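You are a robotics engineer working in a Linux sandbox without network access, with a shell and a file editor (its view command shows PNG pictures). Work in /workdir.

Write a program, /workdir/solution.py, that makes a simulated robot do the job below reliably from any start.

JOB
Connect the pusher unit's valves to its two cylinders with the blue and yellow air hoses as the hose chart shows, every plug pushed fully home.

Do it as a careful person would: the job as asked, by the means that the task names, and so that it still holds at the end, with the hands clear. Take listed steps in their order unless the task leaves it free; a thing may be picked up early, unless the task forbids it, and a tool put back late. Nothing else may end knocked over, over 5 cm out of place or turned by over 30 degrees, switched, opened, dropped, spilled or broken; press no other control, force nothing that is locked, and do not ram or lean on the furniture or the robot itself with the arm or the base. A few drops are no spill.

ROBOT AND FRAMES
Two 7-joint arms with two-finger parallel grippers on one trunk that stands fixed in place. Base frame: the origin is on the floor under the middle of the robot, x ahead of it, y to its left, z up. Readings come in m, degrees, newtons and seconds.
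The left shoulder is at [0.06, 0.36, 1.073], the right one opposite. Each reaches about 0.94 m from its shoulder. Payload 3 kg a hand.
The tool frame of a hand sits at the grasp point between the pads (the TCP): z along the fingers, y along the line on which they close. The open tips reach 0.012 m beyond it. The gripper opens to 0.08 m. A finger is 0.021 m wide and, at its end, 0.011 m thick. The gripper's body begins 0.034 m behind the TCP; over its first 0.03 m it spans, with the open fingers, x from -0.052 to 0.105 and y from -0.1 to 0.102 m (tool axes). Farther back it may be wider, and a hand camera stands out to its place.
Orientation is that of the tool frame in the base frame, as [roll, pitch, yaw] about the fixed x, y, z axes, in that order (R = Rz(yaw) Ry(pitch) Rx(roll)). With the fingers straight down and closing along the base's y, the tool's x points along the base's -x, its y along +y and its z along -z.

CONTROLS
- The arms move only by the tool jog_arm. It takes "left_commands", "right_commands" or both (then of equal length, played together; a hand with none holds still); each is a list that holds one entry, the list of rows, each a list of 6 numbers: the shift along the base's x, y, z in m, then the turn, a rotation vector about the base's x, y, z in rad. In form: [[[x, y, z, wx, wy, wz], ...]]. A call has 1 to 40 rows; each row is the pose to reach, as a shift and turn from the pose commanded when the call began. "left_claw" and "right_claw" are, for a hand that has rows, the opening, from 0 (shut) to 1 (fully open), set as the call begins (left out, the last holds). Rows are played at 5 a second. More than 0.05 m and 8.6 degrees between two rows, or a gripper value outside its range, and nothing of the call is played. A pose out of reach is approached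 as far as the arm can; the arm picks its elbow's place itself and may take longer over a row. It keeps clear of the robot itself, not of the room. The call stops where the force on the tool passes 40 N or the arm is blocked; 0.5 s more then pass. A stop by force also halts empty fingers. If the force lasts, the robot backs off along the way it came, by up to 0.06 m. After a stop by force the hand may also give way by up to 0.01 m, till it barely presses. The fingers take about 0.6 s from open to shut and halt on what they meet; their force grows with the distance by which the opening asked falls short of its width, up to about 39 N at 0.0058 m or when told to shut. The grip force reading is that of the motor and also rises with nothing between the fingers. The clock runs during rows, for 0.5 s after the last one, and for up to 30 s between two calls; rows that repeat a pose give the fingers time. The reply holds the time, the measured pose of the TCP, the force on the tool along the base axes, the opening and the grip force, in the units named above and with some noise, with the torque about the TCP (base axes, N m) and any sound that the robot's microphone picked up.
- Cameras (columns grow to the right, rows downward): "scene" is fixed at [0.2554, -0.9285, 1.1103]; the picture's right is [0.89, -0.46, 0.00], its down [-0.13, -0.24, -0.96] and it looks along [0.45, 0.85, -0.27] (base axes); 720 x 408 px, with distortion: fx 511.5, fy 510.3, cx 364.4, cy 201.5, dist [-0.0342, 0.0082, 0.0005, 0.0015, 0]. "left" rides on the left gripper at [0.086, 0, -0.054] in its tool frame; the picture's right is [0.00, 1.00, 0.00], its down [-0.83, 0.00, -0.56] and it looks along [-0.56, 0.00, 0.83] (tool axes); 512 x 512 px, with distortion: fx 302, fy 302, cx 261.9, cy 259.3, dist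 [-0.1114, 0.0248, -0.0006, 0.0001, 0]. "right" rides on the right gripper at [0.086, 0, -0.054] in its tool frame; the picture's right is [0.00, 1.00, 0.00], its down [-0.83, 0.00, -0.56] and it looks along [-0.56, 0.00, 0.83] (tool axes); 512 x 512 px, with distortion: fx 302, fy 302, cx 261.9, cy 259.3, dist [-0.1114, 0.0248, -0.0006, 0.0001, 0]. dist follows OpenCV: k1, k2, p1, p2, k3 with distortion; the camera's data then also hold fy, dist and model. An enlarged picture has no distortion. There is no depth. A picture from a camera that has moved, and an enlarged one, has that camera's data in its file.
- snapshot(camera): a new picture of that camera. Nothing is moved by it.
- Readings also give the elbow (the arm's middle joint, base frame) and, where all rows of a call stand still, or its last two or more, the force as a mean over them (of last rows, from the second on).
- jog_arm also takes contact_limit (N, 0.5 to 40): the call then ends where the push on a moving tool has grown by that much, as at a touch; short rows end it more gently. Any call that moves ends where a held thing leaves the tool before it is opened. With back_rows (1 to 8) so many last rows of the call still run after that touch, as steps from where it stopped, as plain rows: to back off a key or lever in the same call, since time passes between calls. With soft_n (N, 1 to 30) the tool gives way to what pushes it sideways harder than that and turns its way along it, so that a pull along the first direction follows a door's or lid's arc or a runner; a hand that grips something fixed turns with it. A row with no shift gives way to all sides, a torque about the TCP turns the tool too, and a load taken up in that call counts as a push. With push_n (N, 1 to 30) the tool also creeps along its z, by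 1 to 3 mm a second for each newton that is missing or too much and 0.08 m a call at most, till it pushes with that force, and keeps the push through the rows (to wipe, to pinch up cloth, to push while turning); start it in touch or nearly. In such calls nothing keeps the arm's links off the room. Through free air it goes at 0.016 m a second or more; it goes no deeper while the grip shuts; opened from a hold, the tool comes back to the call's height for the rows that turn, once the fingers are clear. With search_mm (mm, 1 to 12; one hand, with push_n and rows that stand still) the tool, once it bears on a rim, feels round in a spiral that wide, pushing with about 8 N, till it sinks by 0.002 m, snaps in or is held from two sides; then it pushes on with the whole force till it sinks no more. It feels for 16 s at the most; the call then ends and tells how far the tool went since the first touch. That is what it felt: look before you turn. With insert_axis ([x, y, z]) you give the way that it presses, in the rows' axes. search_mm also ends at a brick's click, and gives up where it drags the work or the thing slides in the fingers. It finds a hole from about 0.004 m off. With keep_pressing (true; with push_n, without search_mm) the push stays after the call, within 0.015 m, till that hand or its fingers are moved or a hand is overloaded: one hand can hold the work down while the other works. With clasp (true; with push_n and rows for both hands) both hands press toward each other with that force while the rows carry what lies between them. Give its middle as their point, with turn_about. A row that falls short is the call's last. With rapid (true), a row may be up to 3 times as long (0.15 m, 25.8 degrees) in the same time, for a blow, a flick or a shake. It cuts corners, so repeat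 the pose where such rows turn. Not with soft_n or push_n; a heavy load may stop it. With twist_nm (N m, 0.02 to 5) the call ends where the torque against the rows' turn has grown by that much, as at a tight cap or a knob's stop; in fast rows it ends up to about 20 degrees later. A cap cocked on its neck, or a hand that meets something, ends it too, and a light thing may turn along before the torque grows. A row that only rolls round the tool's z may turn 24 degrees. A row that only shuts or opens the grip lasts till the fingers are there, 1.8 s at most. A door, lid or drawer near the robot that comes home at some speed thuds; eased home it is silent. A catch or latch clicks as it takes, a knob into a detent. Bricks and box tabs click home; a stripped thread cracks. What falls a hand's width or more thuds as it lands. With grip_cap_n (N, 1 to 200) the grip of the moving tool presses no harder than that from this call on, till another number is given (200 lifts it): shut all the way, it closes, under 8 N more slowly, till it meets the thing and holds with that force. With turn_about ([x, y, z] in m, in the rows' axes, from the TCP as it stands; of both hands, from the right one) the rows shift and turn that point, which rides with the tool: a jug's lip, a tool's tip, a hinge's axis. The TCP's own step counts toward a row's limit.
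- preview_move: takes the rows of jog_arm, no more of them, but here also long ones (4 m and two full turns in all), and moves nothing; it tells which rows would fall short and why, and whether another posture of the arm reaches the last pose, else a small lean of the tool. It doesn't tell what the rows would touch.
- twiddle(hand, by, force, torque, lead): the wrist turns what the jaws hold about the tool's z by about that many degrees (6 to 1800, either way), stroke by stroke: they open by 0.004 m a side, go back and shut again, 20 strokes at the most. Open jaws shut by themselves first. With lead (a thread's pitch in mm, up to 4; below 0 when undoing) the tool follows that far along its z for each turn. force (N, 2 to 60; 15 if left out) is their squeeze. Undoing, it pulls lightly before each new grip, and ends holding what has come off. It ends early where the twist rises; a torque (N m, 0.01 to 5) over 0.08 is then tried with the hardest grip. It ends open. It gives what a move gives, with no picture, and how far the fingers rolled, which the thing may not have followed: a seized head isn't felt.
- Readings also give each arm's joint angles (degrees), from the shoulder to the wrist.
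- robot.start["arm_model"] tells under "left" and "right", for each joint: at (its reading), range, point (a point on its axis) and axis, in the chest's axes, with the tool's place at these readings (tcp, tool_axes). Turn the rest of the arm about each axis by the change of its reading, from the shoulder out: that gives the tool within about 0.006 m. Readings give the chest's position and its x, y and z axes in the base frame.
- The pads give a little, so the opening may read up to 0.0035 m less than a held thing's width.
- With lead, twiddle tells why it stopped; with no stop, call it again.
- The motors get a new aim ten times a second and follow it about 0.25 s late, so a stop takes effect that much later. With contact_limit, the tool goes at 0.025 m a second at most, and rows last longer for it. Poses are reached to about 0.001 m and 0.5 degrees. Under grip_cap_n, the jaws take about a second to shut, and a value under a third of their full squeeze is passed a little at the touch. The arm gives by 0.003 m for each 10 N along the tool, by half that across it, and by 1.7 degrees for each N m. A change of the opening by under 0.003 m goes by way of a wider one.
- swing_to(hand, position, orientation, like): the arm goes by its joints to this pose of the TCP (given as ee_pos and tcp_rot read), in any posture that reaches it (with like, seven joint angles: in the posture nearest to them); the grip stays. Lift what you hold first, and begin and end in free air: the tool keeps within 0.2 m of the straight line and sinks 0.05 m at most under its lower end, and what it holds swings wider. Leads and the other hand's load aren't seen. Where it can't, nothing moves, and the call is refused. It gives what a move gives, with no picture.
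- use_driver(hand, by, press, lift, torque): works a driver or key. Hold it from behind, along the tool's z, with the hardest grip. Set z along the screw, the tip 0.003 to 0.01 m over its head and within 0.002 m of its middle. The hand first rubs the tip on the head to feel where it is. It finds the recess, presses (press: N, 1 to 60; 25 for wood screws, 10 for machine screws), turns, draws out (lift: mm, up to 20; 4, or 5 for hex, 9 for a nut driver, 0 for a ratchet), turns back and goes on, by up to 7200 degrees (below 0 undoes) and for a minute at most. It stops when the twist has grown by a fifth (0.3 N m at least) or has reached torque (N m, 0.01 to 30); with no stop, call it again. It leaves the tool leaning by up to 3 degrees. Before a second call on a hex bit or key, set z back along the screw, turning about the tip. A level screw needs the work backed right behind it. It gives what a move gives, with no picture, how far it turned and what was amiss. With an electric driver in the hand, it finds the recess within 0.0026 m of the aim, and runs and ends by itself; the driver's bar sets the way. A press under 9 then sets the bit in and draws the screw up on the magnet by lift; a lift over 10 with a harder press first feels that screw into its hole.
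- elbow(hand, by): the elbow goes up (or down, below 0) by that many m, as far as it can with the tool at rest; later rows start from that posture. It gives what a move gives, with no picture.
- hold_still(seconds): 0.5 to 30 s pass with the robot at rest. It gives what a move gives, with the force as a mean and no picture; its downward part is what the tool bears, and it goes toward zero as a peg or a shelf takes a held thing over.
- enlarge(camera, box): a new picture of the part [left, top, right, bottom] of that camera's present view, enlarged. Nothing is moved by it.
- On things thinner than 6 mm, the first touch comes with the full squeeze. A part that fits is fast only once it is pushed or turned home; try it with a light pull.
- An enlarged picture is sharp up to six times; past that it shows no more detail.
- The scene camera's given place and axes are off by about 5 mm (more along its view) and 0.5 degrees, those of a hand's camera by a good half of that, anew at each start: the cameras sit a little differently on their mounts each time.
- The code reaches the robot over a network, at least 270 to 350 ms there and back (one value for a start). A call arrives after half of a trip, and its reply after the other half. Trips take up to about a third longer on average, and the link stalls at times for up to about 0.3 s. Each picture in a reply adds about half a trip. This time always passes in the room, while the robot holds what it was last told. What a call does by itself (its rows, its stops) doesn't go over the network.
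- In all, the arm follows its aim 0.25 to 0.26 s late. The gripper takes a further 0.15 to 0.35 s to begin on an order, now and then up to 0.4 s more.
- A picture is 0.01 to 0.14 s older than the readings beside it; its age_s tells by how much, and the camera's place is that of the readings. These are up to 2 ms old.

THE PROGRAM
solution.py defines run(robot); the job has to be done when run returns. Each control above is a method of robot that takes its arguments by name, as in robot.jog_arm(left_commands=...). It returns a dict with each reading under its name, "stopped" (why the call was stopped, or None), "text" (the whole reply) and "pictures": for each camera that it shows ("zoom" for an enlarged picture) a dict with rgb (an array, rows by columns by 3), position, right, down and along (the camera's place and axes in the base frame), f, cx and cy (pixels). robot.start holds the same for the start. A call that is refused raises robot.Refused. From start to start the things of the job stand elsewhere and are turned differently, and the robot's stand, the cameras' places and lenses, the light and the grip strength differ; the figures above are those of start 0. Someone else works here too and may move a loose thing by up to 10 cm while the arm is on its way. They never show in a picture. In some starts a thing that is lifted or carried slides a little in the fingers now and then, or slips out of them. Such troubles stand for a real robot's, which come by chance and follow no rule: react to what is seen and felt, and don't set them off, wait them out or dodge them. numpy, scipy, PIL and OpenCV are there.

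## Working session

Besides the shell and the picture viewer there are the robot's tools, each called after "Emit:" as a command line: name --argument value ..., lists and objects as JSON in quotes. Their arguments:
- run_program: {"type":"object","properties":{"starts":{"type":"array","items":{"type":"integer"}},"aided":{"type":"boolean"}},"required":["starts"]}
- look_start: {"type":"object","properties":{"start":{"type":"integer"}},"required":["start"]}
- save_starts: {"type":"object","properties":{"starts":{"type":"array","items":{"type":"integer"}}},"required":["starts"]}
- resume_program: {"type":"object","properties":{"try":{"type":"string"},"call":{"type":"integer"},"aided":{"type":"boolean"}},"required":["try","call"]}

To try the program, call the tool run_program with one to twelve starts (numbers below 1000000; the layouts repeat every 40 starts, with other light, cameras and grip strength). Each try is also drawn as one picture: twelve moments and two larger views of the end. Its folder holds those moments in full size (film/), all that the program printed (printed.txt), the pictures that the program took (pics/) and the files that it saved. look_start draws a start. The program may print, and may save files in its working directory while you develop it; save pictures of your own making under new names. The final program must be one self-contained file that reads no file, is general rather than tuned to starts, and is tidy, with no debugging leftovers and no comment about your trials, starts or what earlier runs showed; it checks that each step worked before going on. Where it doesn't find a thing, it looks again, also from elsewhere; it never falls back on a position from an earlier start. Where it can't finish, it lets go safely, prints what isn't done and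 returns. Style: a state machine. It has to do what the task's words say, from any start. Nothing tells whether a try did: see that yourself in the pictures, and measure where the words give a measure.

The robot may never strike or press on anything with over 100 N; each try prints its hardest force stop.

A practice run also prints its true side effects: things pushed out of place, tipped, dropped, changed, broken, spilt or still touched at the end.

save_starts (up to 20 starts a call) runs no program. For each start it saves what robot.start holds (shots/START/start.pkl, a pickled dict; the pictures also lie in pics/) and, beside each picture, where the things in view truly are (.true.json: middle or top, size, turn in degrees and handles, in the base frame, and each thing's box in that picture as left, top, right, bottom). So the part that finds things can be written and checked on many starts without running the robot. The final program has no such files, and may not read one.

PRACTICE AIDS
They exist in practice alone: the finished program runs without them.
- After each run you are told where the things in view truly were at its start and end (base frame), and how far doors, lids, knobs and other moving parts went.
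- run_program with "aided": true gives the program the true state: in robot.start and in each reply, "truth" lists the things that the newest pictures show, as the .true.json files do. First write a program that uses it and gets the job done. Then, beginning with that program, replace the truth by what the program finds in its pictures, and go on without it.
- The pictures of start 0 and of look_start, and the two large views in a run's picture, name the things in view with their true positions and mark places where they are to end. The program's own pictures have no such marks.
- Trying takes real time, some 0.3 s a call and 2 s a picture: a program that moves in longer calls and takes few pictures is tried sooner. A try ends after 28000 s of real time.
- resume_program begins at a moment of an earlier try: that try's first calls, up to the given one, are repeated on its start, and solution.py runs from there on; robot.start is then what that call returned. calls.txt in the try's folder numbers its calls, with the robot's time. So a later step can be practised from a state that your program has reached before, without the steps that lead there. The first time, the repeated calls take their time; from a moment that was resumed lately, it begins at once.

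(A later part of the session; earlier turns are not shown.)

```bash
cd /workdir; cat src/b4_plan.py
```

```text
# ---------------------------------------------------------------- choosing the next step

SLACK_LENGTH = 0.15             # the length over which the table's friction outweighs the tube's stiffness
PLUG_FRICTION = 3.5             # a plug drags so many times harder than a like length of tube
HALF_NODES = np.arange(2 * NODES - 1) / 2
THICKNESS = np.interp(np.minimum(HALF_NODES, HALF_NODES[::-1]), [0, 0.5, 2.5, 3.5], [0.006, 0.007, 0.007, TUBE_R])
HARMLESS = 0.6                  # the harm that a connection may do without tidying being considered
WORTHWHILE = 0.45               # the least gain for which a hose is tidied
OVER_TUBES = 0.0048             # how much higher the fingertips are held to pass over a lying tube
HANG = 0.35                     # the height from which a hose that is held by one plug hangs clear of the table
LANES = -0.11 - 0.01 * np.arange(12)    # the places in x at which the tail of a hanging hose may be laid down


def link_angles(nodes):
    steps = np.diff(nodes, axis=-2)
    return np.unwrap(np.arctan2(steps[..., 1], steps[..., 0]), axis=-1)


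def drag(nodes, held, track, anchored, aloft):
    """Where a springy hose on a rough table goes when one of its nodes is led along a track.

    held and track have one entry for each trial: the node's index, and its places and turns (x, y, degrees;
    NaN for a free turn). anchored: the first plug is in a port. aloft: so many nodes are lifted on either side.
    """
    index, links = np.arange(NODES), np.arange(NODES - 1)
    lever = LINK * ((links < index[:, None]).astype(float) - (links < held[:, None, None]))
    bends = np.diff(np.eye(NODES - 1), axis=0)
    springs = bends.T @ (np.where((links[:-1] < 2) | (links[:-1] > NODES - 5), 30, 1)[:, None] * bends) / LINK
    friction = np.where((index < 4) | (index > NODES - 5), PLUG_FRICTION, 1.0) * LINK / SLACK_LENGTH ** 3
    friction = friction * np.where((np.abs(index - held[:, None]) < aloft) | (anchored & (index < 11)), 0.05, 1.0)
    fixed = anchored & (index < 4)
    friction[:, fixed] = 1e5
    gripped = (links == held[:, None]) | (links == held[:, None] - 1)
    first_angles = link_angles(nodes)
    angles = np.tile(first_angles, (len(held), 1))
    before = nodes
    for point in np.swapaxes(track, 0, 1):
        place, swing = point[:, None, :2], np.radians(point[:, 2:])
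        clamp = 1e4 * gripped * np.isfinite(swing)
        slide = 0.02
        now = place + lever @ np.stack([np.cos(angles), np.sin(angles)], -1)
        for _ in range(4):
            weighted = np.swapaxes(lever * (friction / (slide + 0.001))[..., None], 1, 2)
            pull = weighted @ (now - before)
            slope = (pull[..., 1] * np.cos(angles) - pull[..., 0] * np.sin(angles) + angles @ springs
                     + clamp * (angles - first_angles - np.nan_to_num(swing)))
            curve = (weighted @ lever) * np.cos(angles[:, None] - angles[..., None]) + springs
            curve[:, links, links] += clamp + 3.0
            angles = angles - np.clip(np.linalg.solve(curve, slope[..., None])[..., 0], -0.6, 0.6)
            now = place + lever @ np.stack([np.cos(angles), np.sin(angles)], -1)
            slide = np.linalg.norm(now - before, axis=-1)
        before = np.where(fixed[:, None], nodes, now)
    return now


def free_track(starts, ends):
    """Straight tracks on which the led node may turn freely."""
    places = np.linspace(starts, ends, 6, axis=1)[:, 1:]
    return np.concatenate([places, np.nan * places[..., :1]], -1)


def table_poses(places, yaw, tilt):
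    """Hand poses with the fingertips on the table."""
    return np.stack(np.broadcast_arrays(places[..., 0], places[..., 1], touch_height(tilt), yaw, tilt), -1)


def beside(poses, points):
    """How far points lie ahead of the hand and to its left."""
    offsets = points - poses[..., None, :2]
    ahead = direction(poses[..., None, 3])
    return (offsets * ahead[..., :2]).sum(-1), offsets[..., 1] * ahead[..., 0] - offsets[..., 0] * ahead[..., 1]


def halved(values):
    """Values at the nodes of each hose, with those half way between them put in."""
    doubled = np.repeat(values, 2, axis=-2)
    return (doubled[..., 1:, :] + doubled[..., :-1, :]) / 2


def touching(line, other):
    """From 0 to 1: whether two lines of nodes cross or lie against each other."""
    a, b = ((nodes[..., 0] + 1j * nodes[..., 1]).astype(np.complex64) for nodes in (line, other))
    return np.clip((0.015 - np.abs(a[..., :, None] - b[..., None, :]).min((-1, -2))) / 0.006, 0, 1)


def pushed(before, after):
    """How far the ends of a hose were pushed ahead, which is less sure than pulling."""
    outward = (before[[0, -1]] - before[[3, -4]]) / (3 * LINK)
    return np.maximum(((after - before)[..., [0, -1], :] * outward).sum(-1), 0)


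def plug_grip(nodes, node):
    """The hand's pose for gripping the plug at this node so that it can be pushed into a port."""
    along = nodes[..., node - 1, :] - nodes[..., node + 1, :]
    along = along if node == GRIP_NODES[0] else -along
    return table_poses(nodes[..., node, :], np.degrees(np.arctan2(along[..., 1], along[..., 0])), TILT)


def twisted(nodes, seated):
    """Whether the tail of a hose that sits in this port curls away from the partner, so that it would end crossed."""
    angles = link_angles(nodes)
    return (angles[..., -1] - angles[..., 0]) * (PORTS[PARTNER[seated]][0] - PORTS[seated][0]) > 0


def side_of(port):
    """1 for the left half of the unit, -1 for the right."""
    return np.sign(PORTS[port][0])


def laying_way(grip, valve, lane):
    """Hand poses that lift a hose by one plug till it hangs free, swing it over to the valve's half of the unit
    and lay it down, with its other plug outward at the lane's distance from the unit."""
    side, share = side_of(valve), np.linspace(0, 1, 10)
    arc = share * np.pi / 2
    laying = np.stack([np.full_like(arc, lane + 0.015), PORTS[valve][0] + side * (0.2 - 0.235 * np.sin(arc)),
                       0.04 + 0.26 * np.cos(arc), side * (36 * share ** 2 - 84), TILT * (2 * share - 1)], -1)
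    top = np.array([np.clip(grip[0], -0.17, -0.12), np.clip(grip[1], -0.3, 0.22 if grip[3] > 0 else 0.08),
                    HANG, grip[3], TILT])
    middle = (top + at_height(laying[0], HANG)) / 2
    middle[[0, 1, 4]] = middle[0] + 0.06 * direction(middle[3])[0], min(middle[1], 0.1), TILT
    return np.r_[[at_height(grip, 0.035), top, middle, at_height(laying[0], HANG)], laying]


@lru_cache(None)
def laid(valve, lane):
    """Where a hose lies that has been laid down in this way and plugged in."""
    y, node = PORTS[valve][0], GRIP_NODES[1]
    line = np.c_[PLUG_NODES[0] - LINK * np.arange(NODES), np.full(NODES, y)]
    track = free_track(line[[node]], np.array([[lane, y + 0.275 * side_of(valve)]]))
    return drag(line, np.array([node]), track, True, NODES)[0]


@lru_cache(None)
def loop(port):
    """Where the finished hose from this port to its partner lies."""
    half = (PORTS[PARTNER[port]][0] - PORTS[port][0]) / 2
    run = np.clip((np.arange(NODES - 1) - (NODES - 2) / 2) * LINK / (0.04 + 1.2 * abs(half)), -1, 1)
    steps = direction(180 - np.sign(half) * 90 * (1 + np.sin(run * np.pi / 2)))[:, :2]
    line = np.r_[[[0, 0]], np.cumsum(LINK * steps, axis=0)]
    return line * [0.96, 2 * half / line[-1, 1]] + [PLUG_NODES[0], PORTS[port][0]]


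def short_of(margin, enough, width):
    """From 0 to 1: whether the margin is less than enough."""
    return 0.5 - 0.5 * np.tanh((margin - enough) / width)


@dataclass
class Step:
    """The fingers go down at grip, to a node of the hose. They then bring its plug to the port (connect), by way of
    the poses in via if it has to be laid out anew, carry the node to the goal (shift) or sweep, shut, along the
    table to the goal (rake)."""
    kind: str
    hose: Hose
    node: int
    grip: np.ndarray
    goal: np.ndarray = None
    port: str = None
    via: np.ndarray = ()
    worth: float = 0.0


class Planner:
    """Weighs each possible step by the layout that it would leave.

    In a good layout each unfinished hose lies well back from the table's edge and has a plug that the fingers can
    get at, and will still get at when the other hoses are in place.
    """

    def __init__(self, bench, hoses, setbacks, tidied, rng):
        self.bench, self.hoses, self.setbacks, self.tidied, self.rng = bench, hoses, setbacks, tidied, rng
        nodes = np.array([hose.nodes() for hose in hoses])
        self.layout, self.heights = nodes[..., :2], nodes[..., 2]
        self.tops = halved(nodes)[..., 2] + THICKNESS - TABLE
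        self.lying = self.heights < TABLE + 0.016
        self.ports = [hose.ports for hose in hoses]
        self.troubles_now = self.troubles(self.layout[None], self.ports)[0]
        self.stuck = [hose.doubtful or not all(hose.plugs) for hose in hoses]

    def finger_rooms(self, poses, layouts, opening, hose=None, node=None):
        """The room between the fingers' footprint and each piece of hose, but for the piece that they take."""
        ahead, left = beside(poses[:, None], halved(layouts))
        over = np.stack([np.abs(ahead) - 0.013, np.abs(left) - opening / 2 - 0.0115])
        room = np.hypot(*np.maximum(over, 0)) + np.minimum(over.max(0), 0) - THICKNESS - 0.001
        if hose is not None:
            room[:, hose] += np.abs(HALF_NODES - np.reshape(node, (-1, 1))) < 4
        return room

    def finger_margin(self, poses, *where):
        """The least of that room, among the pieces that the fingertips don't pass over."""
        tips = poses[:, 2] - touch_height(poses[:, 4])
        return (self.finger_rooms(poses, *where) + (self.tops < tips[:, None, None] + 0.003)).min((1, 2))

    def reach_margin(self, poses):
        return np.minimum(self.bench.hand_margin(poses), self.bench.table_margin(poses) - 0.006)

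    def plug_trouble(self, layouts, k, node):
        """About how many steps of tidying it takes till this plug can be gripped."""
        grip = plug_grip(layouts[:, k], node)
        reach = self.reach_margin(grip)
        rooms = self.finger_rooms(grip, layouts, GAP, k, node)
        tall = self.tops > OVER_TUBES + 0.003
        return (short_of(reach, 0.001, 0.006) + np.clip(-10 * reach, 0, 1.5)
                + 0.7 * short_of(rooms.min((1, 2)), 0.002, 0.007) + 0.5 * short_of(rooms[:, tall].min(1), 0.002, 0.007))

    def hose_trouble(self, layouts, k, seated, to_come):
        """The like for a whole hose, of which one plug will do; to_come: the loops that may cover it later."""
        nodes = layouts[:, k]
        if seated:
            plugs = self.plug_trouble(layouts, k, GRIP_NODES[1]) + 1.5 * twisted(nodes, seated)
        else:
            gaps = np.linalg.norm(nodes[:, GRIP_NODES, None] - to_come, axis=-1).min(-1, initial=1).T
            inside = (np.abs(nodes[:, GRIP_NODES, 1].T) < 0.2) & (nodes[:, GRIP_NODES, 0].T > -0.16) & (len(to_come) > 0)
            each = [self.plug_trouble(layouts, k, node) for node in GRIP_NODES]
            each = np.array(each) + 0.6 * np.maximum(short_of(gaps, 0.03, 0.015), inside)
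            plugs = 0.92 * each.min(0) + 0.08 * np.minimum(each.max(0), 2)
        brink = np.maximum(self.bench.edge + 0.04 - nodes[..., 0].min(1), 0) / 0.03
        astray = 6 * np.maximum(0.005 - self.bench.table_margin(nodes[:, 4 * bool(seated):]), 0).sum(1)
        return plugs + astray + brink * np.minimum(brink, 2) * (0.4 if seated else 1.0)

    def troubles(self, layouts, ports):
        troubles = np.zeros(layouts.shape[:2])
        done = {port for ends in ports if all(ends) for port in ends}
        to_come = [loop(valve) for valve in VALVES if valve not in done]
        to_come = np.reshape(to_come if len(to_come) > 1 else [], (-1, 2))[::2]
        for k, ends in enumerate(ports):
            if not all(ends):
                troubles[:, k] = self.hose_trouble(layouts, k, ends[0], to_come)
        return troubles

    def repeats(self, steps, kind, poses):
        """How many of these steps were of this kind and began near these poses."""
        return sum((np.linalg.norm(poses[..., :2] - step.grip[:2], axis=-1) < 0.015) * 1.0
                   for step in steps if step.kind == kind) + np.zeros(poses.shape[:-1])

    def connections(self):
        filled = self.bench.filled
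        for k, hose in enumerate(self.hoses):
            seated = hose.ports[0]
            if seated:
                ports = [] if hose.doubtful or PARTNER[seated] in filled else [PARTNER[seated]]
            else:
                ports = [pair[0] for pair in CHART if PORTS[pair[0]][1] == hose.colour and not filled & set(pair)]
            for end, node in enumerate(GRIP_NODES):
                if not hose.plugs[end] or hose.ports[end] or not ports:
                    continue
                grip = plug_grip(self.layout[k], node)
                if not self.lying[k, node] or self.repeats(self.setbacks, "connect", grip) > 1:
                    self.stuck[k] = True
                elif min(self.reach_margin(grip), self.finger_margin(grip[None], self.layout[None], GAP, k, node)) > 0:
                    for port in ports:
                        yield from self.ways_to(port, k, node, grip)

    def ways_to(self, port, k, node, grip):
        """Ways to bring this plug to the port: straight there or, with a loose hose, laid out along some lane."""
        hose, line = self.hoses[k], self.layout[k]
        seated = hose.ports[0]
        layout, ports = self.layout.copy(), list(self.ports)
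        layout[k], ports[k] = loop(port), (port, PARTNER[port])
        troubles = self.troubles(layout[None], ports)[0]
        harm = (np.maximum(troubles - self.troubles_now, 0).sum() + (0.1 if seated else 0.25) * troubles.sum()
                + 0.5 * self.repeats(self.setbacks, "connect", grip))
        weights = [chance * (0.3 if all(other.ports) else 1.0) for _, other, chance in hose.burdens]
        track = np.linspace([*grip[:2], 0], [-STANDOFF - GRIP_BACK, PORTS[port][0], -grip[3]], 9)[1:]
        track = np.r_[track, [track[-1] + [STANDOFF, 0, 0]]]
        nodes = drag(line, np.array([node]), track[None], bool(seated), 14)[0]
        near = [seated or abs(at - node) < 22 for at, _, _ in hose.burdens]
        direct = harm + np.sum(weights * np.where(near, 1.5, 0.4)) + 4 * pushed(line, nodes)[int(node == GRIP_NODES[0])]
        if seated:
            yield Step("connect", hose, node, grip, port=port, worth=-direct - 1.5 * twisted(line, seated))
            return
        layouts = np.repeat(self.layout[None], len(LANES) + 1, 0)
        layouts[:, k] = [nodes if node == GRIP_NODES[0] else nodes[::-1]] + [laid(port, lane) for lane in LANES]
        tails = self.hose_trouble(layouts, k, port, ())
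        yield Step("connect", hose, node, grip, port=port, worth=-direct - 0.7 * tails[0])
        tails = np.convolve(tails[1:], [0.15, 0.22, 0.26, 0.22, 0.15], "valid")
        via = laying_way(grip, port, LANES[2 + tails.argmin()])
        if self.bench.hand_margin(via[1:]).min() > -0.01:
            yield Step("connect", hose, node, grip, port=port, via=via, worth=-harm - sum(weights) - 0.7 * tails.min() - 0.1)

    def weigh(self, kind, k, nodes, grips, goals, layouts, risk, doubt):
        """These ways to tidy as steps, each with its gain. k and nodes tell where each one takes hold; a hose
        may end farther out than foreseen, by the share doubt of its way."""
        moved = np.linalg.norm(layouts - self.layout, axis=-1)
        anchors = np.array([bool(ends[0]) for ends in self.ports])
        kink = np.degrees(np.abs(np.diff(link_angles(layouts) - link_angles(self.layout), axis=-1))).max((1, 2))
        freed = np.clip(moved[:, self.stuck][..., GRIP_NODES].max((1, 2), initial=0) / 0.05, 0, 1)
        unsure = np.reshape(doubt, (-1, 1, 1)) * np.minimum(moved, 0.08)
        overhang = np.minimum(self.bench.edge + 0.02 + unsure - layouts[..., 0], unsure).max(2)
        risk = (risk + 0.5 * self.repeats(self.setbacks, kind, grips) + 0.15 * self.repeats(self.tidied, kind, grips)
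                + 0.03 * np.maximum(kink - 12, 0) + 300 * moved[:, anchors, :4].max((1, 2), initial=0)
                + 0.5 * np.linalg.norm(goals[:, :2] - grips[:, :2], axis=1) + np.abs(goals[:, 3] - grips[:, 3]) / 400
                + (np.where(anchors, 18, 60) * np.maximum(overhang, 0)).sum(1))
        worth = (self.troubles_now - self.troubles(layouts, self.ports)).sum(1) + 0.8 * freed - risk
        return [Step(kind, self.hoses[k[i]], nodes[i], grips[i], goals[i], worth=worth[i]) for i in range(len(k))]

    def search(self, try_out, trials, spread):
        """The steps that come of these trials, and of more trials scattered round the best of them."""
        trials, steps = try_out(trials, 300)
        if not steps:
            return []
        best = trials[np.argsort([-step.worth for step in steps])[:8]]
        trials = np.tile(best, (100, 1))
        return steps + try_out(trials + spread * self.rng.standard_normal(trials.shape), 120)[1]

    def holds(self, k):
        """The nodes of a hose that can be gripped, with the hand's poses there; its plugs come up more often.
        A plug is thick enough to be gripped with the fingertips above the tubes around it."""
        hose, line = self.hoses[k], self.layout[k]
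        last = NODES - 6 if all(hose.plugs) else min(len(hose.path) // 2, NODES - 6)
        holds = [(node, 0.0, 0.0) for node in range(min(18, last - 4) if hose.ports[0] else 6, last)]
        holds += [(node, tilt, tips) for node, plug in zip(GRIP_NODES, hose.plugs) if plug and not plug.port
                  for tilt in (0.0, TILT) for tips in (0.0, OVER_TUBES)] * 8
        nodes, tilts, tips = np.repeat(np.reshape(holds, (-1, 3)), 2, axis=0).T
        nodes = nodes.astype(int)
        along = line[nodes + 1] - line[nodes - 1]
        yaws = wrap(np.degrees(np.arctan2(along[:, 1], along[:, 0])) + 180 * (np.arange(len(nodes)) % 2))
        grips = table_poses(line[nodes], yaws, tilts)
        grips[:, 2] += np.maximum(tips, self.heights[k, nodes] - TABLE - 0.008)
        room = np.minimum(self.reach_margin(grips), self.finger_margin(grips, self.layout[None], GAP, k, nodes))
        usable = room > np.where(np.isin(nodes, GRIP_NODES), 0, 0.002)
        return nodes[usable], grips[usable]

    def shifts(self, k):
        """Ways to carry a plug or a piece of tube of hose k to another place. A trial is a hold and a move.
        The hand turns as the hose would by itself, since a hose that is turned by force swings far. The tail of a
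        hose that is plugged in has to end well to one side, or it springs out over the table's edge."""
        line, seated = self.layout[k], self.ports[k][0]
        hold_nodes, hold_grips = self.holds(k)

        def try_out(trials, count):
            nodes, grips = hold_nodes[trials[:, 0].astype(int)], hold_grips[trials[:, 0].astype(int)]
            places = grips[:, :2] + trials[:, 1:]
            good = ((self.bench.table_margin(places) > 0.03) & (places[:, 0] > self.bench.edge + 0.035)
                    & (np.linalg.norm(trials[:, 1:], axis=1) > 0.015))
            if seated:
                good &= np.linalg.norm(places - line[3], axis=1) < 0.92 * LINK * (nodes - 3)
                good &= np.abs(places[:, 1] - line[0, 1]) > 0.23 - LINK * (GRIP_NODES[1] - nodes) * 0.8
            trials, nodes, grips, places = (values[good][:count] for values in (trials, nodes, grips, places))
            if not len(trials):
                return trials, []
            layouts = np.repeat(self.layout[None], len(nodes), 0)
            layouts[:, k] = drag(line, nodes, free_track(grips[:, :2], places), bool(seated), 7)
            swings = (link_angles(layouts[:, k]) - link_angles(line))[np.arange(len(nodes)), nodes]
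            goals = table_poses(places, grips[:, 3] + wrap(np.degrees(swings)), grips[:, 4])
            by_plug = np.isin(nodes, GRIP_NODES)
            goals[:, 2] += OVER_TUBES * (by_plug & (grips[:, 2] > goals[:, 2] + 0.002))
            nearer = (np.linalg.norm(grips[:, None, :2] - line[[0, -1]], axis=-1)
                      - np.linalg.norm(places[:, None] - line[[0, -1]], axis=-1)) * [not seated, 1]
            lengths = np.c_[nodes, NODES - 1 - nodes] / NODES
            risk = (9 * (np.maximum(nearer, pushed(line, layouts[:, k])) * lengths ** 2).sum(1) + 0.5 * ~by_plug
                    + 15 * (grips[:, 2] - touch_height(grips[:, 4])))
            if seated:
                risk += 25 * np.maximum(0.23 - np.abs(layouts[:, k, GRIP_NODES[1], 1] - line[0, 1]), 0)
            way = np.linspace(grips[:, :2], places, 20, axis=1)
            above = {id(other): chance for _, other, chance in self.hoses[k].burdens}
            for j, other in enumerate(self.hoses):
                if j != k:
                    risk += (0.2 * bool(other.ports[0]) + 0.7 * above.get(id(other), 0)) * touching(way, self.layout[j])
            good = (self.bench.hand_margin(goals) > 0.002) & (self.finger_margin(goals, layouts, GAP, k, nodes) > 0.002)
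            steps = self.weigh("shift", np.full(len(nodes), k), nodes, grips, goals, layouts, risk,
                               np.where(by_plug, 0.25, 0.5))
            return trials[good], [step for step, usable in zip(steps, good) if usable]

        if not len(hold_nodes):
            return []
        moves = np.array([(0.04, 0.04), (0.07, 0.14)] * 1500) * self.rng.standard_normal((3000, 2))
        return self.search(try_out, np.c_[self.rng.integers(len(hold_nodes), size=len(moves)), moves], (0, 0.012, 0.025))

    def rakes(self):
        """Ways to sweep what lies before the shut fingers toward the robot. A trial is a hose, its node,
        how far beyond that the fingers come down, their yaw and the length of the sweep."""
        traced = np.array([NODES if all(hose.plugs) else len(hose.path) // 2 for hose in self.hoses])

        def try_out(trials, count):
            k, nodes = trials[:, 0].astype(int), np.clip(trials[:, 1], 4, NODES - 5).astype(int)
            beyond, yaws, lengths = trials[:, 2:].T
            ahead = direction(yaws)[:, :2]
            places = self.layout[k, nodes] + beyond[:, None] * ahead
            grips = table_poses(places, yaws, np.where(places[:, 0] > -0.06, RAKE_TILT, TILT))
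            goals = table_poses(grips[:, :2] - lengths[:, None] * ahead, yaws, TILT)
            good = (self.lying[k, nodes] & (nodes < traced[k]) & (goals[:, 0] > self.bench.edge + 0.08)
                    & (beyond > 0) & (lengths > beyond + 0.01))
            good[good] = self.finger_margin(grips[good], self.layout[None], 0.0) > -0.005
            good[good] = self.bench.hand_margin(np.linspace(grips[good], goals[good], 6)).min(0) > 0
            trials, k, nodes, grips, goals, lengths = (values[good][:count]
                                                       for values in (trials, k, nodes, grips, goals, lengths))
            if not len(trials):
                return trials, []
            layouts = np.repeat(self.layout[None], len(k), 0)
            risk = 30 * np.maximum(0.002 - self.finger_margin(grips, self.layout[None], 0.0), 0)
            for j, line in enumerate(self.layout):
                ahead, left = beside(grips, line)
                depth = np.where((np.abs(left) < 0.0125) & (ahead < 0), ahead + lengths[:, None] + 0.009, -1)
                hit = np.flatnonzero(depth.max(1) > 0)
                if all(self.ports[j]):
                    risk[hit] += 1.5
                elif len(hit):
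                    held = depth[hit].argmax(1)
                    ends = line[held] - depth[hit, held, None] * direction(grips[hit, 3])[:, :2]
                    layouts[hit, j] = drag(line, held, free_track(line[held], ends), bool(self.ports[j][0]), 0)
                    risk[hit] += np.where((held > 3) & (held < NODES - 4) & self.lying[j, held], 0.1, 1.5)
            return trials, self.weigh("rake", k, nodes, grips, goals, layouts, risk, 0.25)

        hoses = self.rng.choice([k for k, ends in enumerate(self.ports) if not all(ends)], 3000)
        sweeps = self.rng.uniform((4, 0.011, -35, 0.04), (NODES - 4, 0.026, 35, 0.16), (len(hoses), 4))
        sweeps[::2, 2] *= 0.1
        return self.search(try_out, np.c_[hoses, sweeps], (0, 2, 0.002, 5, 0.015))

    def choose(self):
        """Connects where that does no harm, else tidies; the longer it has tidied, the more a step has to gain."""
        connect = max(self.connections(), key=lambda step: step.worth, default=None)
        if connect and -connect.worth < HARMLESS:
            return connect
        tidying = [step for k, ends in enumerate(self.ports) if not all(ends) for step in self.shifts(k)]
        tidy = max(tidying + self.rakes(), key=lambda step: step.worth, default=None)
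        if not (connect and tidy):
            return connect or tidy
        return tidy if tidy.worth > WORTHWHILE + 0.01 * len(self.tidied) ** 2 + max(0.2 * connect.worth, -0.5) else connect
```

```bash
cd /workdir; cat src/b_view.py src/b3_bench.py
```

```text
# ---------------------------------------------------------------- pictures

class View:
    """A picture of the hand camera, with the camera's frame and the tool's."""

    def __init__(self, picture, camera, tool):
        self.rgb = np.asarray(picture["rgb"])
        self.camera, self.tool = camera, tool
        self.K = np.array([[picture["f"], 0, picture["cx"]],
                           [0, picture.get("fy", picture["f"]), picture["cy"]], [0, 0, 1.0]])
        self.dist = np.array(picture.get("dist", np.zeros(5)), float)
        self.masks = None
        self.clear = np.ones(self.rgb.shape[:2], np.float32)

    def project(self, points, camera=None):
        c = (camera or self.camera).inner(points)
        depth = np.maximum(c[..., 2], 1e-3)
        x, y = c[..., 0] / depth, c[..., 1] / depth
        r2 = np.minimum(x * x + y * y, 3.0)
        k1, k2, p1, p2, k3 = self.dist
        g = 1 + r2 * (k1 + r2 * (k2 + r2 * k3))
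        u = x * g + 2 * p1 * x * y + p2 * (r2 + 2 * x * x)
        v = y * g + p1 * (r2 + 2 * y * y) + 2 * p2 * x * y
        return np.stack([self.K[0, 0] * u + self.K[0, 2], self.K[1, 1] * v + self.K[1, 2]], -1)

    def rays(self, pixels):
        flat = cv2.undistortPointsIter(np.asarray(pixels, float).reshape(-1, 1, 2), self.K, self.dist,
                                       None, None, (cv2.TERM_CRITERIA_COUNT, 20, 0)).reshape(-1, 2)
        return np.c_[flat, np.ones(len(flat))] @ self.camera.R.T

    def pixel_size(self, point):
        return self.camera.inner(point)[..., 2] / self.K[0, 0]

    def hide_hand(self, opening):
        """Marks the pixels that the hand's own fingers and body cover."""
        half = opening / 2
        parts = [box_corners((-0.03, 0.022), (y, y + 0.04), (-0.045, -0.032)) for y in np.arange(-0.1, 0.1, 0.04)]
        for side in (-1, 1):
            pad = box_corners((-0.012, 0.012), (side * (half - 0.002), side * (half + 0.014)), (-0.008, 0.014))
            root = box_corners((-0.012, 0.012), (side * (half + 0.002), side * (half + 0.028)), (-0.036, -0.02))
            parts.append(np.r_[pad, root])
        for part in parts:
            outline = cv2.convexHull(np.round(self.project(self.tool.outer(part))).astype(np.int32))
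            cv2.fillConvexPoly(self.clear, outline, 0.0)

    def classify(self, gains):
        """How blue and how yellow each pixel is, from 0 to 1, once the colour cast is taken out."""
        rgb = cv2.GaussianBlur(self.rgb.astype(np.float32), (0, 0), 0.6) * gains.astype(np.float32)
        r, g, b = rgb[..., 0], rgb[..., 1], rgb[..., 2]
        light = rgb.max(-1) + 12.0
        blue = (b - 0.7 * g - 0.3 * r) / light
        yellow = np.minimum(r - b, 3 * (r - 0.85 * g)) / light
        self.masks = [np.clip((blue - 0.06) / 0.26, 0, 1), np.clip((yellow - 0.08) / 0.32, 0, 1)]

    def greenness(self):
        """How green each pixel is, whatever the light's colour; 0 on the hoses and the hand."""
        r, g, b = np.moveaxis(cv2.blur(self.rgb.astype(np.float32), (3, 3)) + 3.0, -1, 0)
        return np.log(g * g / (r * b)) * (np.maximum(*self.masks) < 0.3) * self.clear


def sample(image, pixels):
    """The image's values at these pixels, interpolated; 0 outside it."""
    pixels = np.asarray(pixels, np.float32)
    flat = pixels.reshape(-1, 2)
    padded = np.zeros(((len(flat) // 512 + 1) * 512, 2), np.float32)
    padded[:len(flat)] = flat
    values = cv2.remap(image, padded.reshape(-1, 512, 2), None, cv2.INTER_LINEAR)
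    return values.reshape((-1,) + image.shape[2:])[:len(flat)].reshape(pixels.shape[:-1] + image.shape[2:])


def colour_gains(view):
    """Channel gains that bring the green table, the commonest greenish thing in view, to its own colour."""
    rgb = cv2.blur(view.rgb.astype(np.float32), (5, 5))[view.clear > 0] + 1.0
    green = np.log(rgb[:, 1] ** 2 / (rgb[:, 0] * rgb[:, 2]))
    table = (green > 0.2) & (np.abs(np.log(rgb[:, 0] / rgb[:, 2])) < 0.5)
    if table.mean() < 0.05:
        return np.ones(3)
    colour = np.median(rgb[table] / rgb[table, 1:2], axis=0)
    cast = np.sqrt(colour[2] / colour[0] / 1.05)
    return np.array([cast, 1.0, 1.0 / cast])


# ---------------------------------------------------------------- finding the unit

def round_spots(view):
    """Middles, diameters and colours of the small round blue and yellow spots."""
    spots = []
    for colour in (BLUE, YELLOW):
        mask = ((view.masks[colour] > 0.5) & (view.clear > 0)).astype(np.uint8)
        for contour in cv2.findContours(mask, cv2.RETR_EXTERNAL, cv2.CHAIN_APPROX_NONE)[0]:
            hull = cv2.convexHull(contour)
            m = cv2.moments(hull)
            _, radius = cv2.minEnclosingCircle(hull)
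            if m["m00"] > 12 and m["m00"] > 0.4 * np.pi * radius ** 2:
                spots.append((m["m10"] / m["m00"], m["m01"] / m["m00"], 2 * radius + 1, colour))
    return np.array(spots).reshape(-1, 4)


def find_port_row(view):
    """The unit's frame from one picture: the level row of rings with the right colours, gaps and sizes."""
    spots = round_spots(view)
    if len(spots) < 5:
        return None
    rays = view.rays(spots[:, :2])
    drop = rays[:, :2] / np.maximum(-rays[:, 2:], 1e-3)
    places = np.array([port_place(name) for name in PORTS])
    colours = np.array([colour for _, colour in PORTS.values()])
    best, best_score = None, 4.0
    for i, j in combinations(np.argsort(-drop[:, 1]), 2):
        across = drop[i] - drop[j]
        yaw = np.degrees(np.arctan2(-across[0], across[1]))
        for a, b in combinations(range(len(places)), 2):
            height = (places[a, 1] - places[b, 1]) / max(np.linalg.norm(across), 1e-6)
            if spots[i, 3] != colours[a] or spots[j, 3] != colours[b] or b - a < 3 or not 0.1 < height < 0.7:
                continue
            axes = turn("z", yaw)
            unit = Frame(view.camera.p + np.r_[drop[i], -1.0] * height - axes @ places[a], axes)
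            points = unit.outer(places)
            size = 2 * RING_R / view.pixel_size(points)
            miss = np.linalg.norm(view.project(points)[:, None] - spots[:, :2], axis=2) / size[:, None]
            alike = (spots[:, 3] == colours[:, None]) & (np.abs(spots[:, 2] / size[:, None] - 1) < 0.35)
            score = np.where(alike, np.clip(1 - (miss / 0.35) ** 2, 0, 1), 0).max(1).sum()
            if score > best_score:
                best, best_score = unit, score
    return best


def ring_middle(view, unit, name):
    """The pixel at the middle of a port's ring, from the ring's outer edge; None unless it is all in sight."""
    angles = np.linspace(0, 2 * np.pi, 48, endpoint=False)
    spokes = np.c_[0 * angles, np.cos(angles), np.sin(angles)]
    radii = np.linspace(0.7, 1.35, 40)
    middle = port_place(name)
    spots = round_spots(view)
    spots = spots[spots[:, 3] == PORTS[name][1]]
    expected = view.project(unit.outer(middle))
    if not len(spots):
        return None
    found = spots[np.argmin(np.linalg.norm(spots[:, :2] - expected, axis=1)), :2]
    if np.linalg.norm(found - expected) * view.pixel_size(unit.outer(middle)) > 0.012:
        return None
    lines = view.project(unit.outer(middle + RING_R * radii[None, :, None] * spokes[:, None])) - expected
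    rim = view.project(unit.outer(middle + RING_R * spokes)) - expected
    for _ in range(3):
        if sample(view.clear, found + lines).min() < 0.5:
            return None
        inside = sample(view.masks[PORTS[name][1]], found + lines)
        reach = radii[0] + inside.mean(1) * (radii[-1] - radii[0])
        found = found + 2 * ((reach - reach.mean())[:, None] * rim).mean(0)
    return found if np.abs(reach - 1).max() < 0.3 and reach.std() < 0.08 else None


def calibrate(sightings, unit):
    """Fits the unit's frame and the camera's mounting error to sightings (view, port, pixel) of the rings."""
    def frames(q):
        return (Frame(unit.p + q[:3], unit.R @ turn("z", np.degrees(q[3]))),
                Frame(q[4:7], Rotation.from_rotvec(q[7:10]).as_matrix()))

    def misses(q):
        fitted, error = frames(q)
        pixels = [(view.project(fitted.outer(port_place(name)), view.camera @ error) - pixel) * 302 / view.K[0, 0]
                  for view, name, pixel in sightings]
        return np.r_[np.ravel(pixels), q[4:7] / 0.03, q[7:10] / 0.1]

    fit = least_squares(misses, np.zeros(10), loss="soft_l1", f_scale=0.3, x_scale=0.01)
    return frames(fit.x) + (np.median(np.abs(fit.fun[:-6])),)



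# ---------------------------------------------------------------- the bench and the hand

# The unit as boxes: x range, y range and top.
UNIT_PARTS = [((0.002, 0.14), (-0.292, 0.292), -0.027), ((0.0, 0.11), (-0.262, 0.262), 0.012),
              ((0.005, 0.11), (-0.268, 0.268), 0.026), ((0.017, 0.11), (-0.268, 0.268), 0.04),
              ((0.016, 0.09), (-0.072, 0.072), 0.050), ((0.13, 0.4), (-0.3, 0.3), 0.3)]
STRANGE_TOP = 0.05              # the height assumed for anything else that stands on the table

# Points on the underside of the hand's body, camera and fingers, in the tool frame.
HAND = np.r_[box_corners((-0.05, -0.035, -0.015, 0.01, 0.035), np.linspace(-0.103, 0.103, 9), [-0.034]),
             box_corners((0.07, 0.105), (-0.016, 0.016), [-0.048]),
             box_corners((-0.008, 0.0105), (-0.022, 0, 0.022), [0.01, -0.008]),
             box_corners((-0.0105, 0.0105), (-0.036, 0.036), [-0.025])]
TILT = 20.0                     # the hand's tilt at a port: its body then passes over the valve caps
RAKE_TILT = 27.0                # its tilt for reaching behind a hose that lies close to the unit
GRIP_BACK = 0.018               # how far behind its front a barrel is held
GAP = 0.022                     # the opening with which the fingers go round a plug or a tube
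STANDOFF = 0.055                # how far before its port a carried plug is lined up


def touch_height(tilt):
    """The height of the TCP at which the fingertips touch the table."""
    return TABLE + 0.012 * np.cos(np.radians(tilt)) + 0.0105 * np.abs(np.sin(np.radians(tilt)))


def at_height(poses, z):
    poses = np.array(poses, float)
    poses[..., 2] = z
    return poses


def signed_distance(inside):
    """Distance in cells from the marked region, below zero within it."""
    inside = inside.astype(np.uint8)
    return np.clip(cv2.distanceTransform(1 - inside, cv2.DIST_L2, 5) - cv2.distanceTransform(inside, cv2.DIST_L2, 5),
                   -200, 200)


class Bench:
    """Where the table is free, which ports are filled, what stands in the hand's way and how far the arm reaches."""
    ORIGIN = np.array([-0.45, -0.66, TABLE])
    CELL = 0.003
    SHAPE = (220, 440, 36)

    def __init__(self, views, shoulder, filled):
        self.shoulder, self.filled = shoulder, filled
        cells = np.stack(np.meshgrid(*map(np.arange, self.SHAPE[:2]), [0], indexing="ij"), -1)[:, :, 0]
        points = self.ORIGIN + self.CELL * cells
        x, y = points[..., 0], points[..., 1]
        before_unit = np.abs(y) < 0.3
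        green = np.max([sample(view.greenness(), view.project(points)) for view in views], 0)
        green = (green > 0.58 * np.median(green[before_unit & (x > -0.2) & (x < 0)])).astype(np.uint8)
        green = cv2.morphologyEx(green, cv2.MORPH_OPEN, np.ones((3, 3)))
        green = cv2.morphologyEx(green, cv2.MORPH_CLOSE, np.ones((11, 11))) > 0
        self.edge = edge = np.median(x[green.argmax(0), 0][before_unit[0]])
        table = np.where(before_unit, (x >= edge) & (x < 0), green & (x >= edge))
        height = np.where(table | before_unit | (x < edge + 0.02), TABLE - 1, STRANGE_TOP)
        plugs = [((-BARREL, 0), PORTS[name][0] + np.array([-BARREL_R, BARREL_R]), BARREL_R) for name in filled]
        for (x0, x1), (y0, y1), top in UNIT_PARTS + plugs:
            inside = (x >= x0 - 0.0005) & (x <= x1) & (y >= y0 - 0.0015) & (y <= y1 + 0.0015)
            height[inside] = np.maximum(height[inside], top)
        levels = TABLE + self.CELL * np.arange(self.SHAPE[2])
        self.free = self.CELL * np.dstack([signed_distance(height > z - 0.003) for z in levels])
        self.table = self.CELL * signed_distance(~table | (np.abs(y) > 0.43))

    def cells(self, points):
        cells = np.round((points - self.ORIGIN[:points.shape[-1]]) / self.CELL).astype(int)
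        return tuple(np.moveaxis(np.clip(cells, 0, np.array(self.SHAPE[:points.shape[-1]]) - 1), -1, 0))

    def table_margin(self, points):
        return self.table[self.cells(points[..., :2])]

    def hand_margin(self, poses):
        """For hand poses (x, y, z, yaw, tilt): the room to the nearest fixed thing or to the end of the reach."""
        axes = hand_axes(poses[..., 3], poses[..., 4])
        room = self.free[self.cells(poses[..., None, :3] + HAND @ np.swapaxes(axes, -1, -2))].min(-1) - 0.004
        fingers = axes[..., 2]
        arm = poses[..., :3] - 0.207 * fingers - self.shoulder
        axial = (arm * fingers).sum(-1)
        radial = np.linalg.norm(arm - axial[..., None] * fingers, axis=-1)
        reach = 0.705 - np.hypot(axial, radial - 0.088)
        bearing = np.degrees(np.arctan2(poses[..., 1] - self.shoulder[1], poses[..., 0] - self.shoulder[0]))
        twist = np.minimum(poses[..., 3] - bearing + 130, 170 - np.abs(poses[..., 3]))
        return np.minimum.reduce([room, reach, twist / 1500])
```

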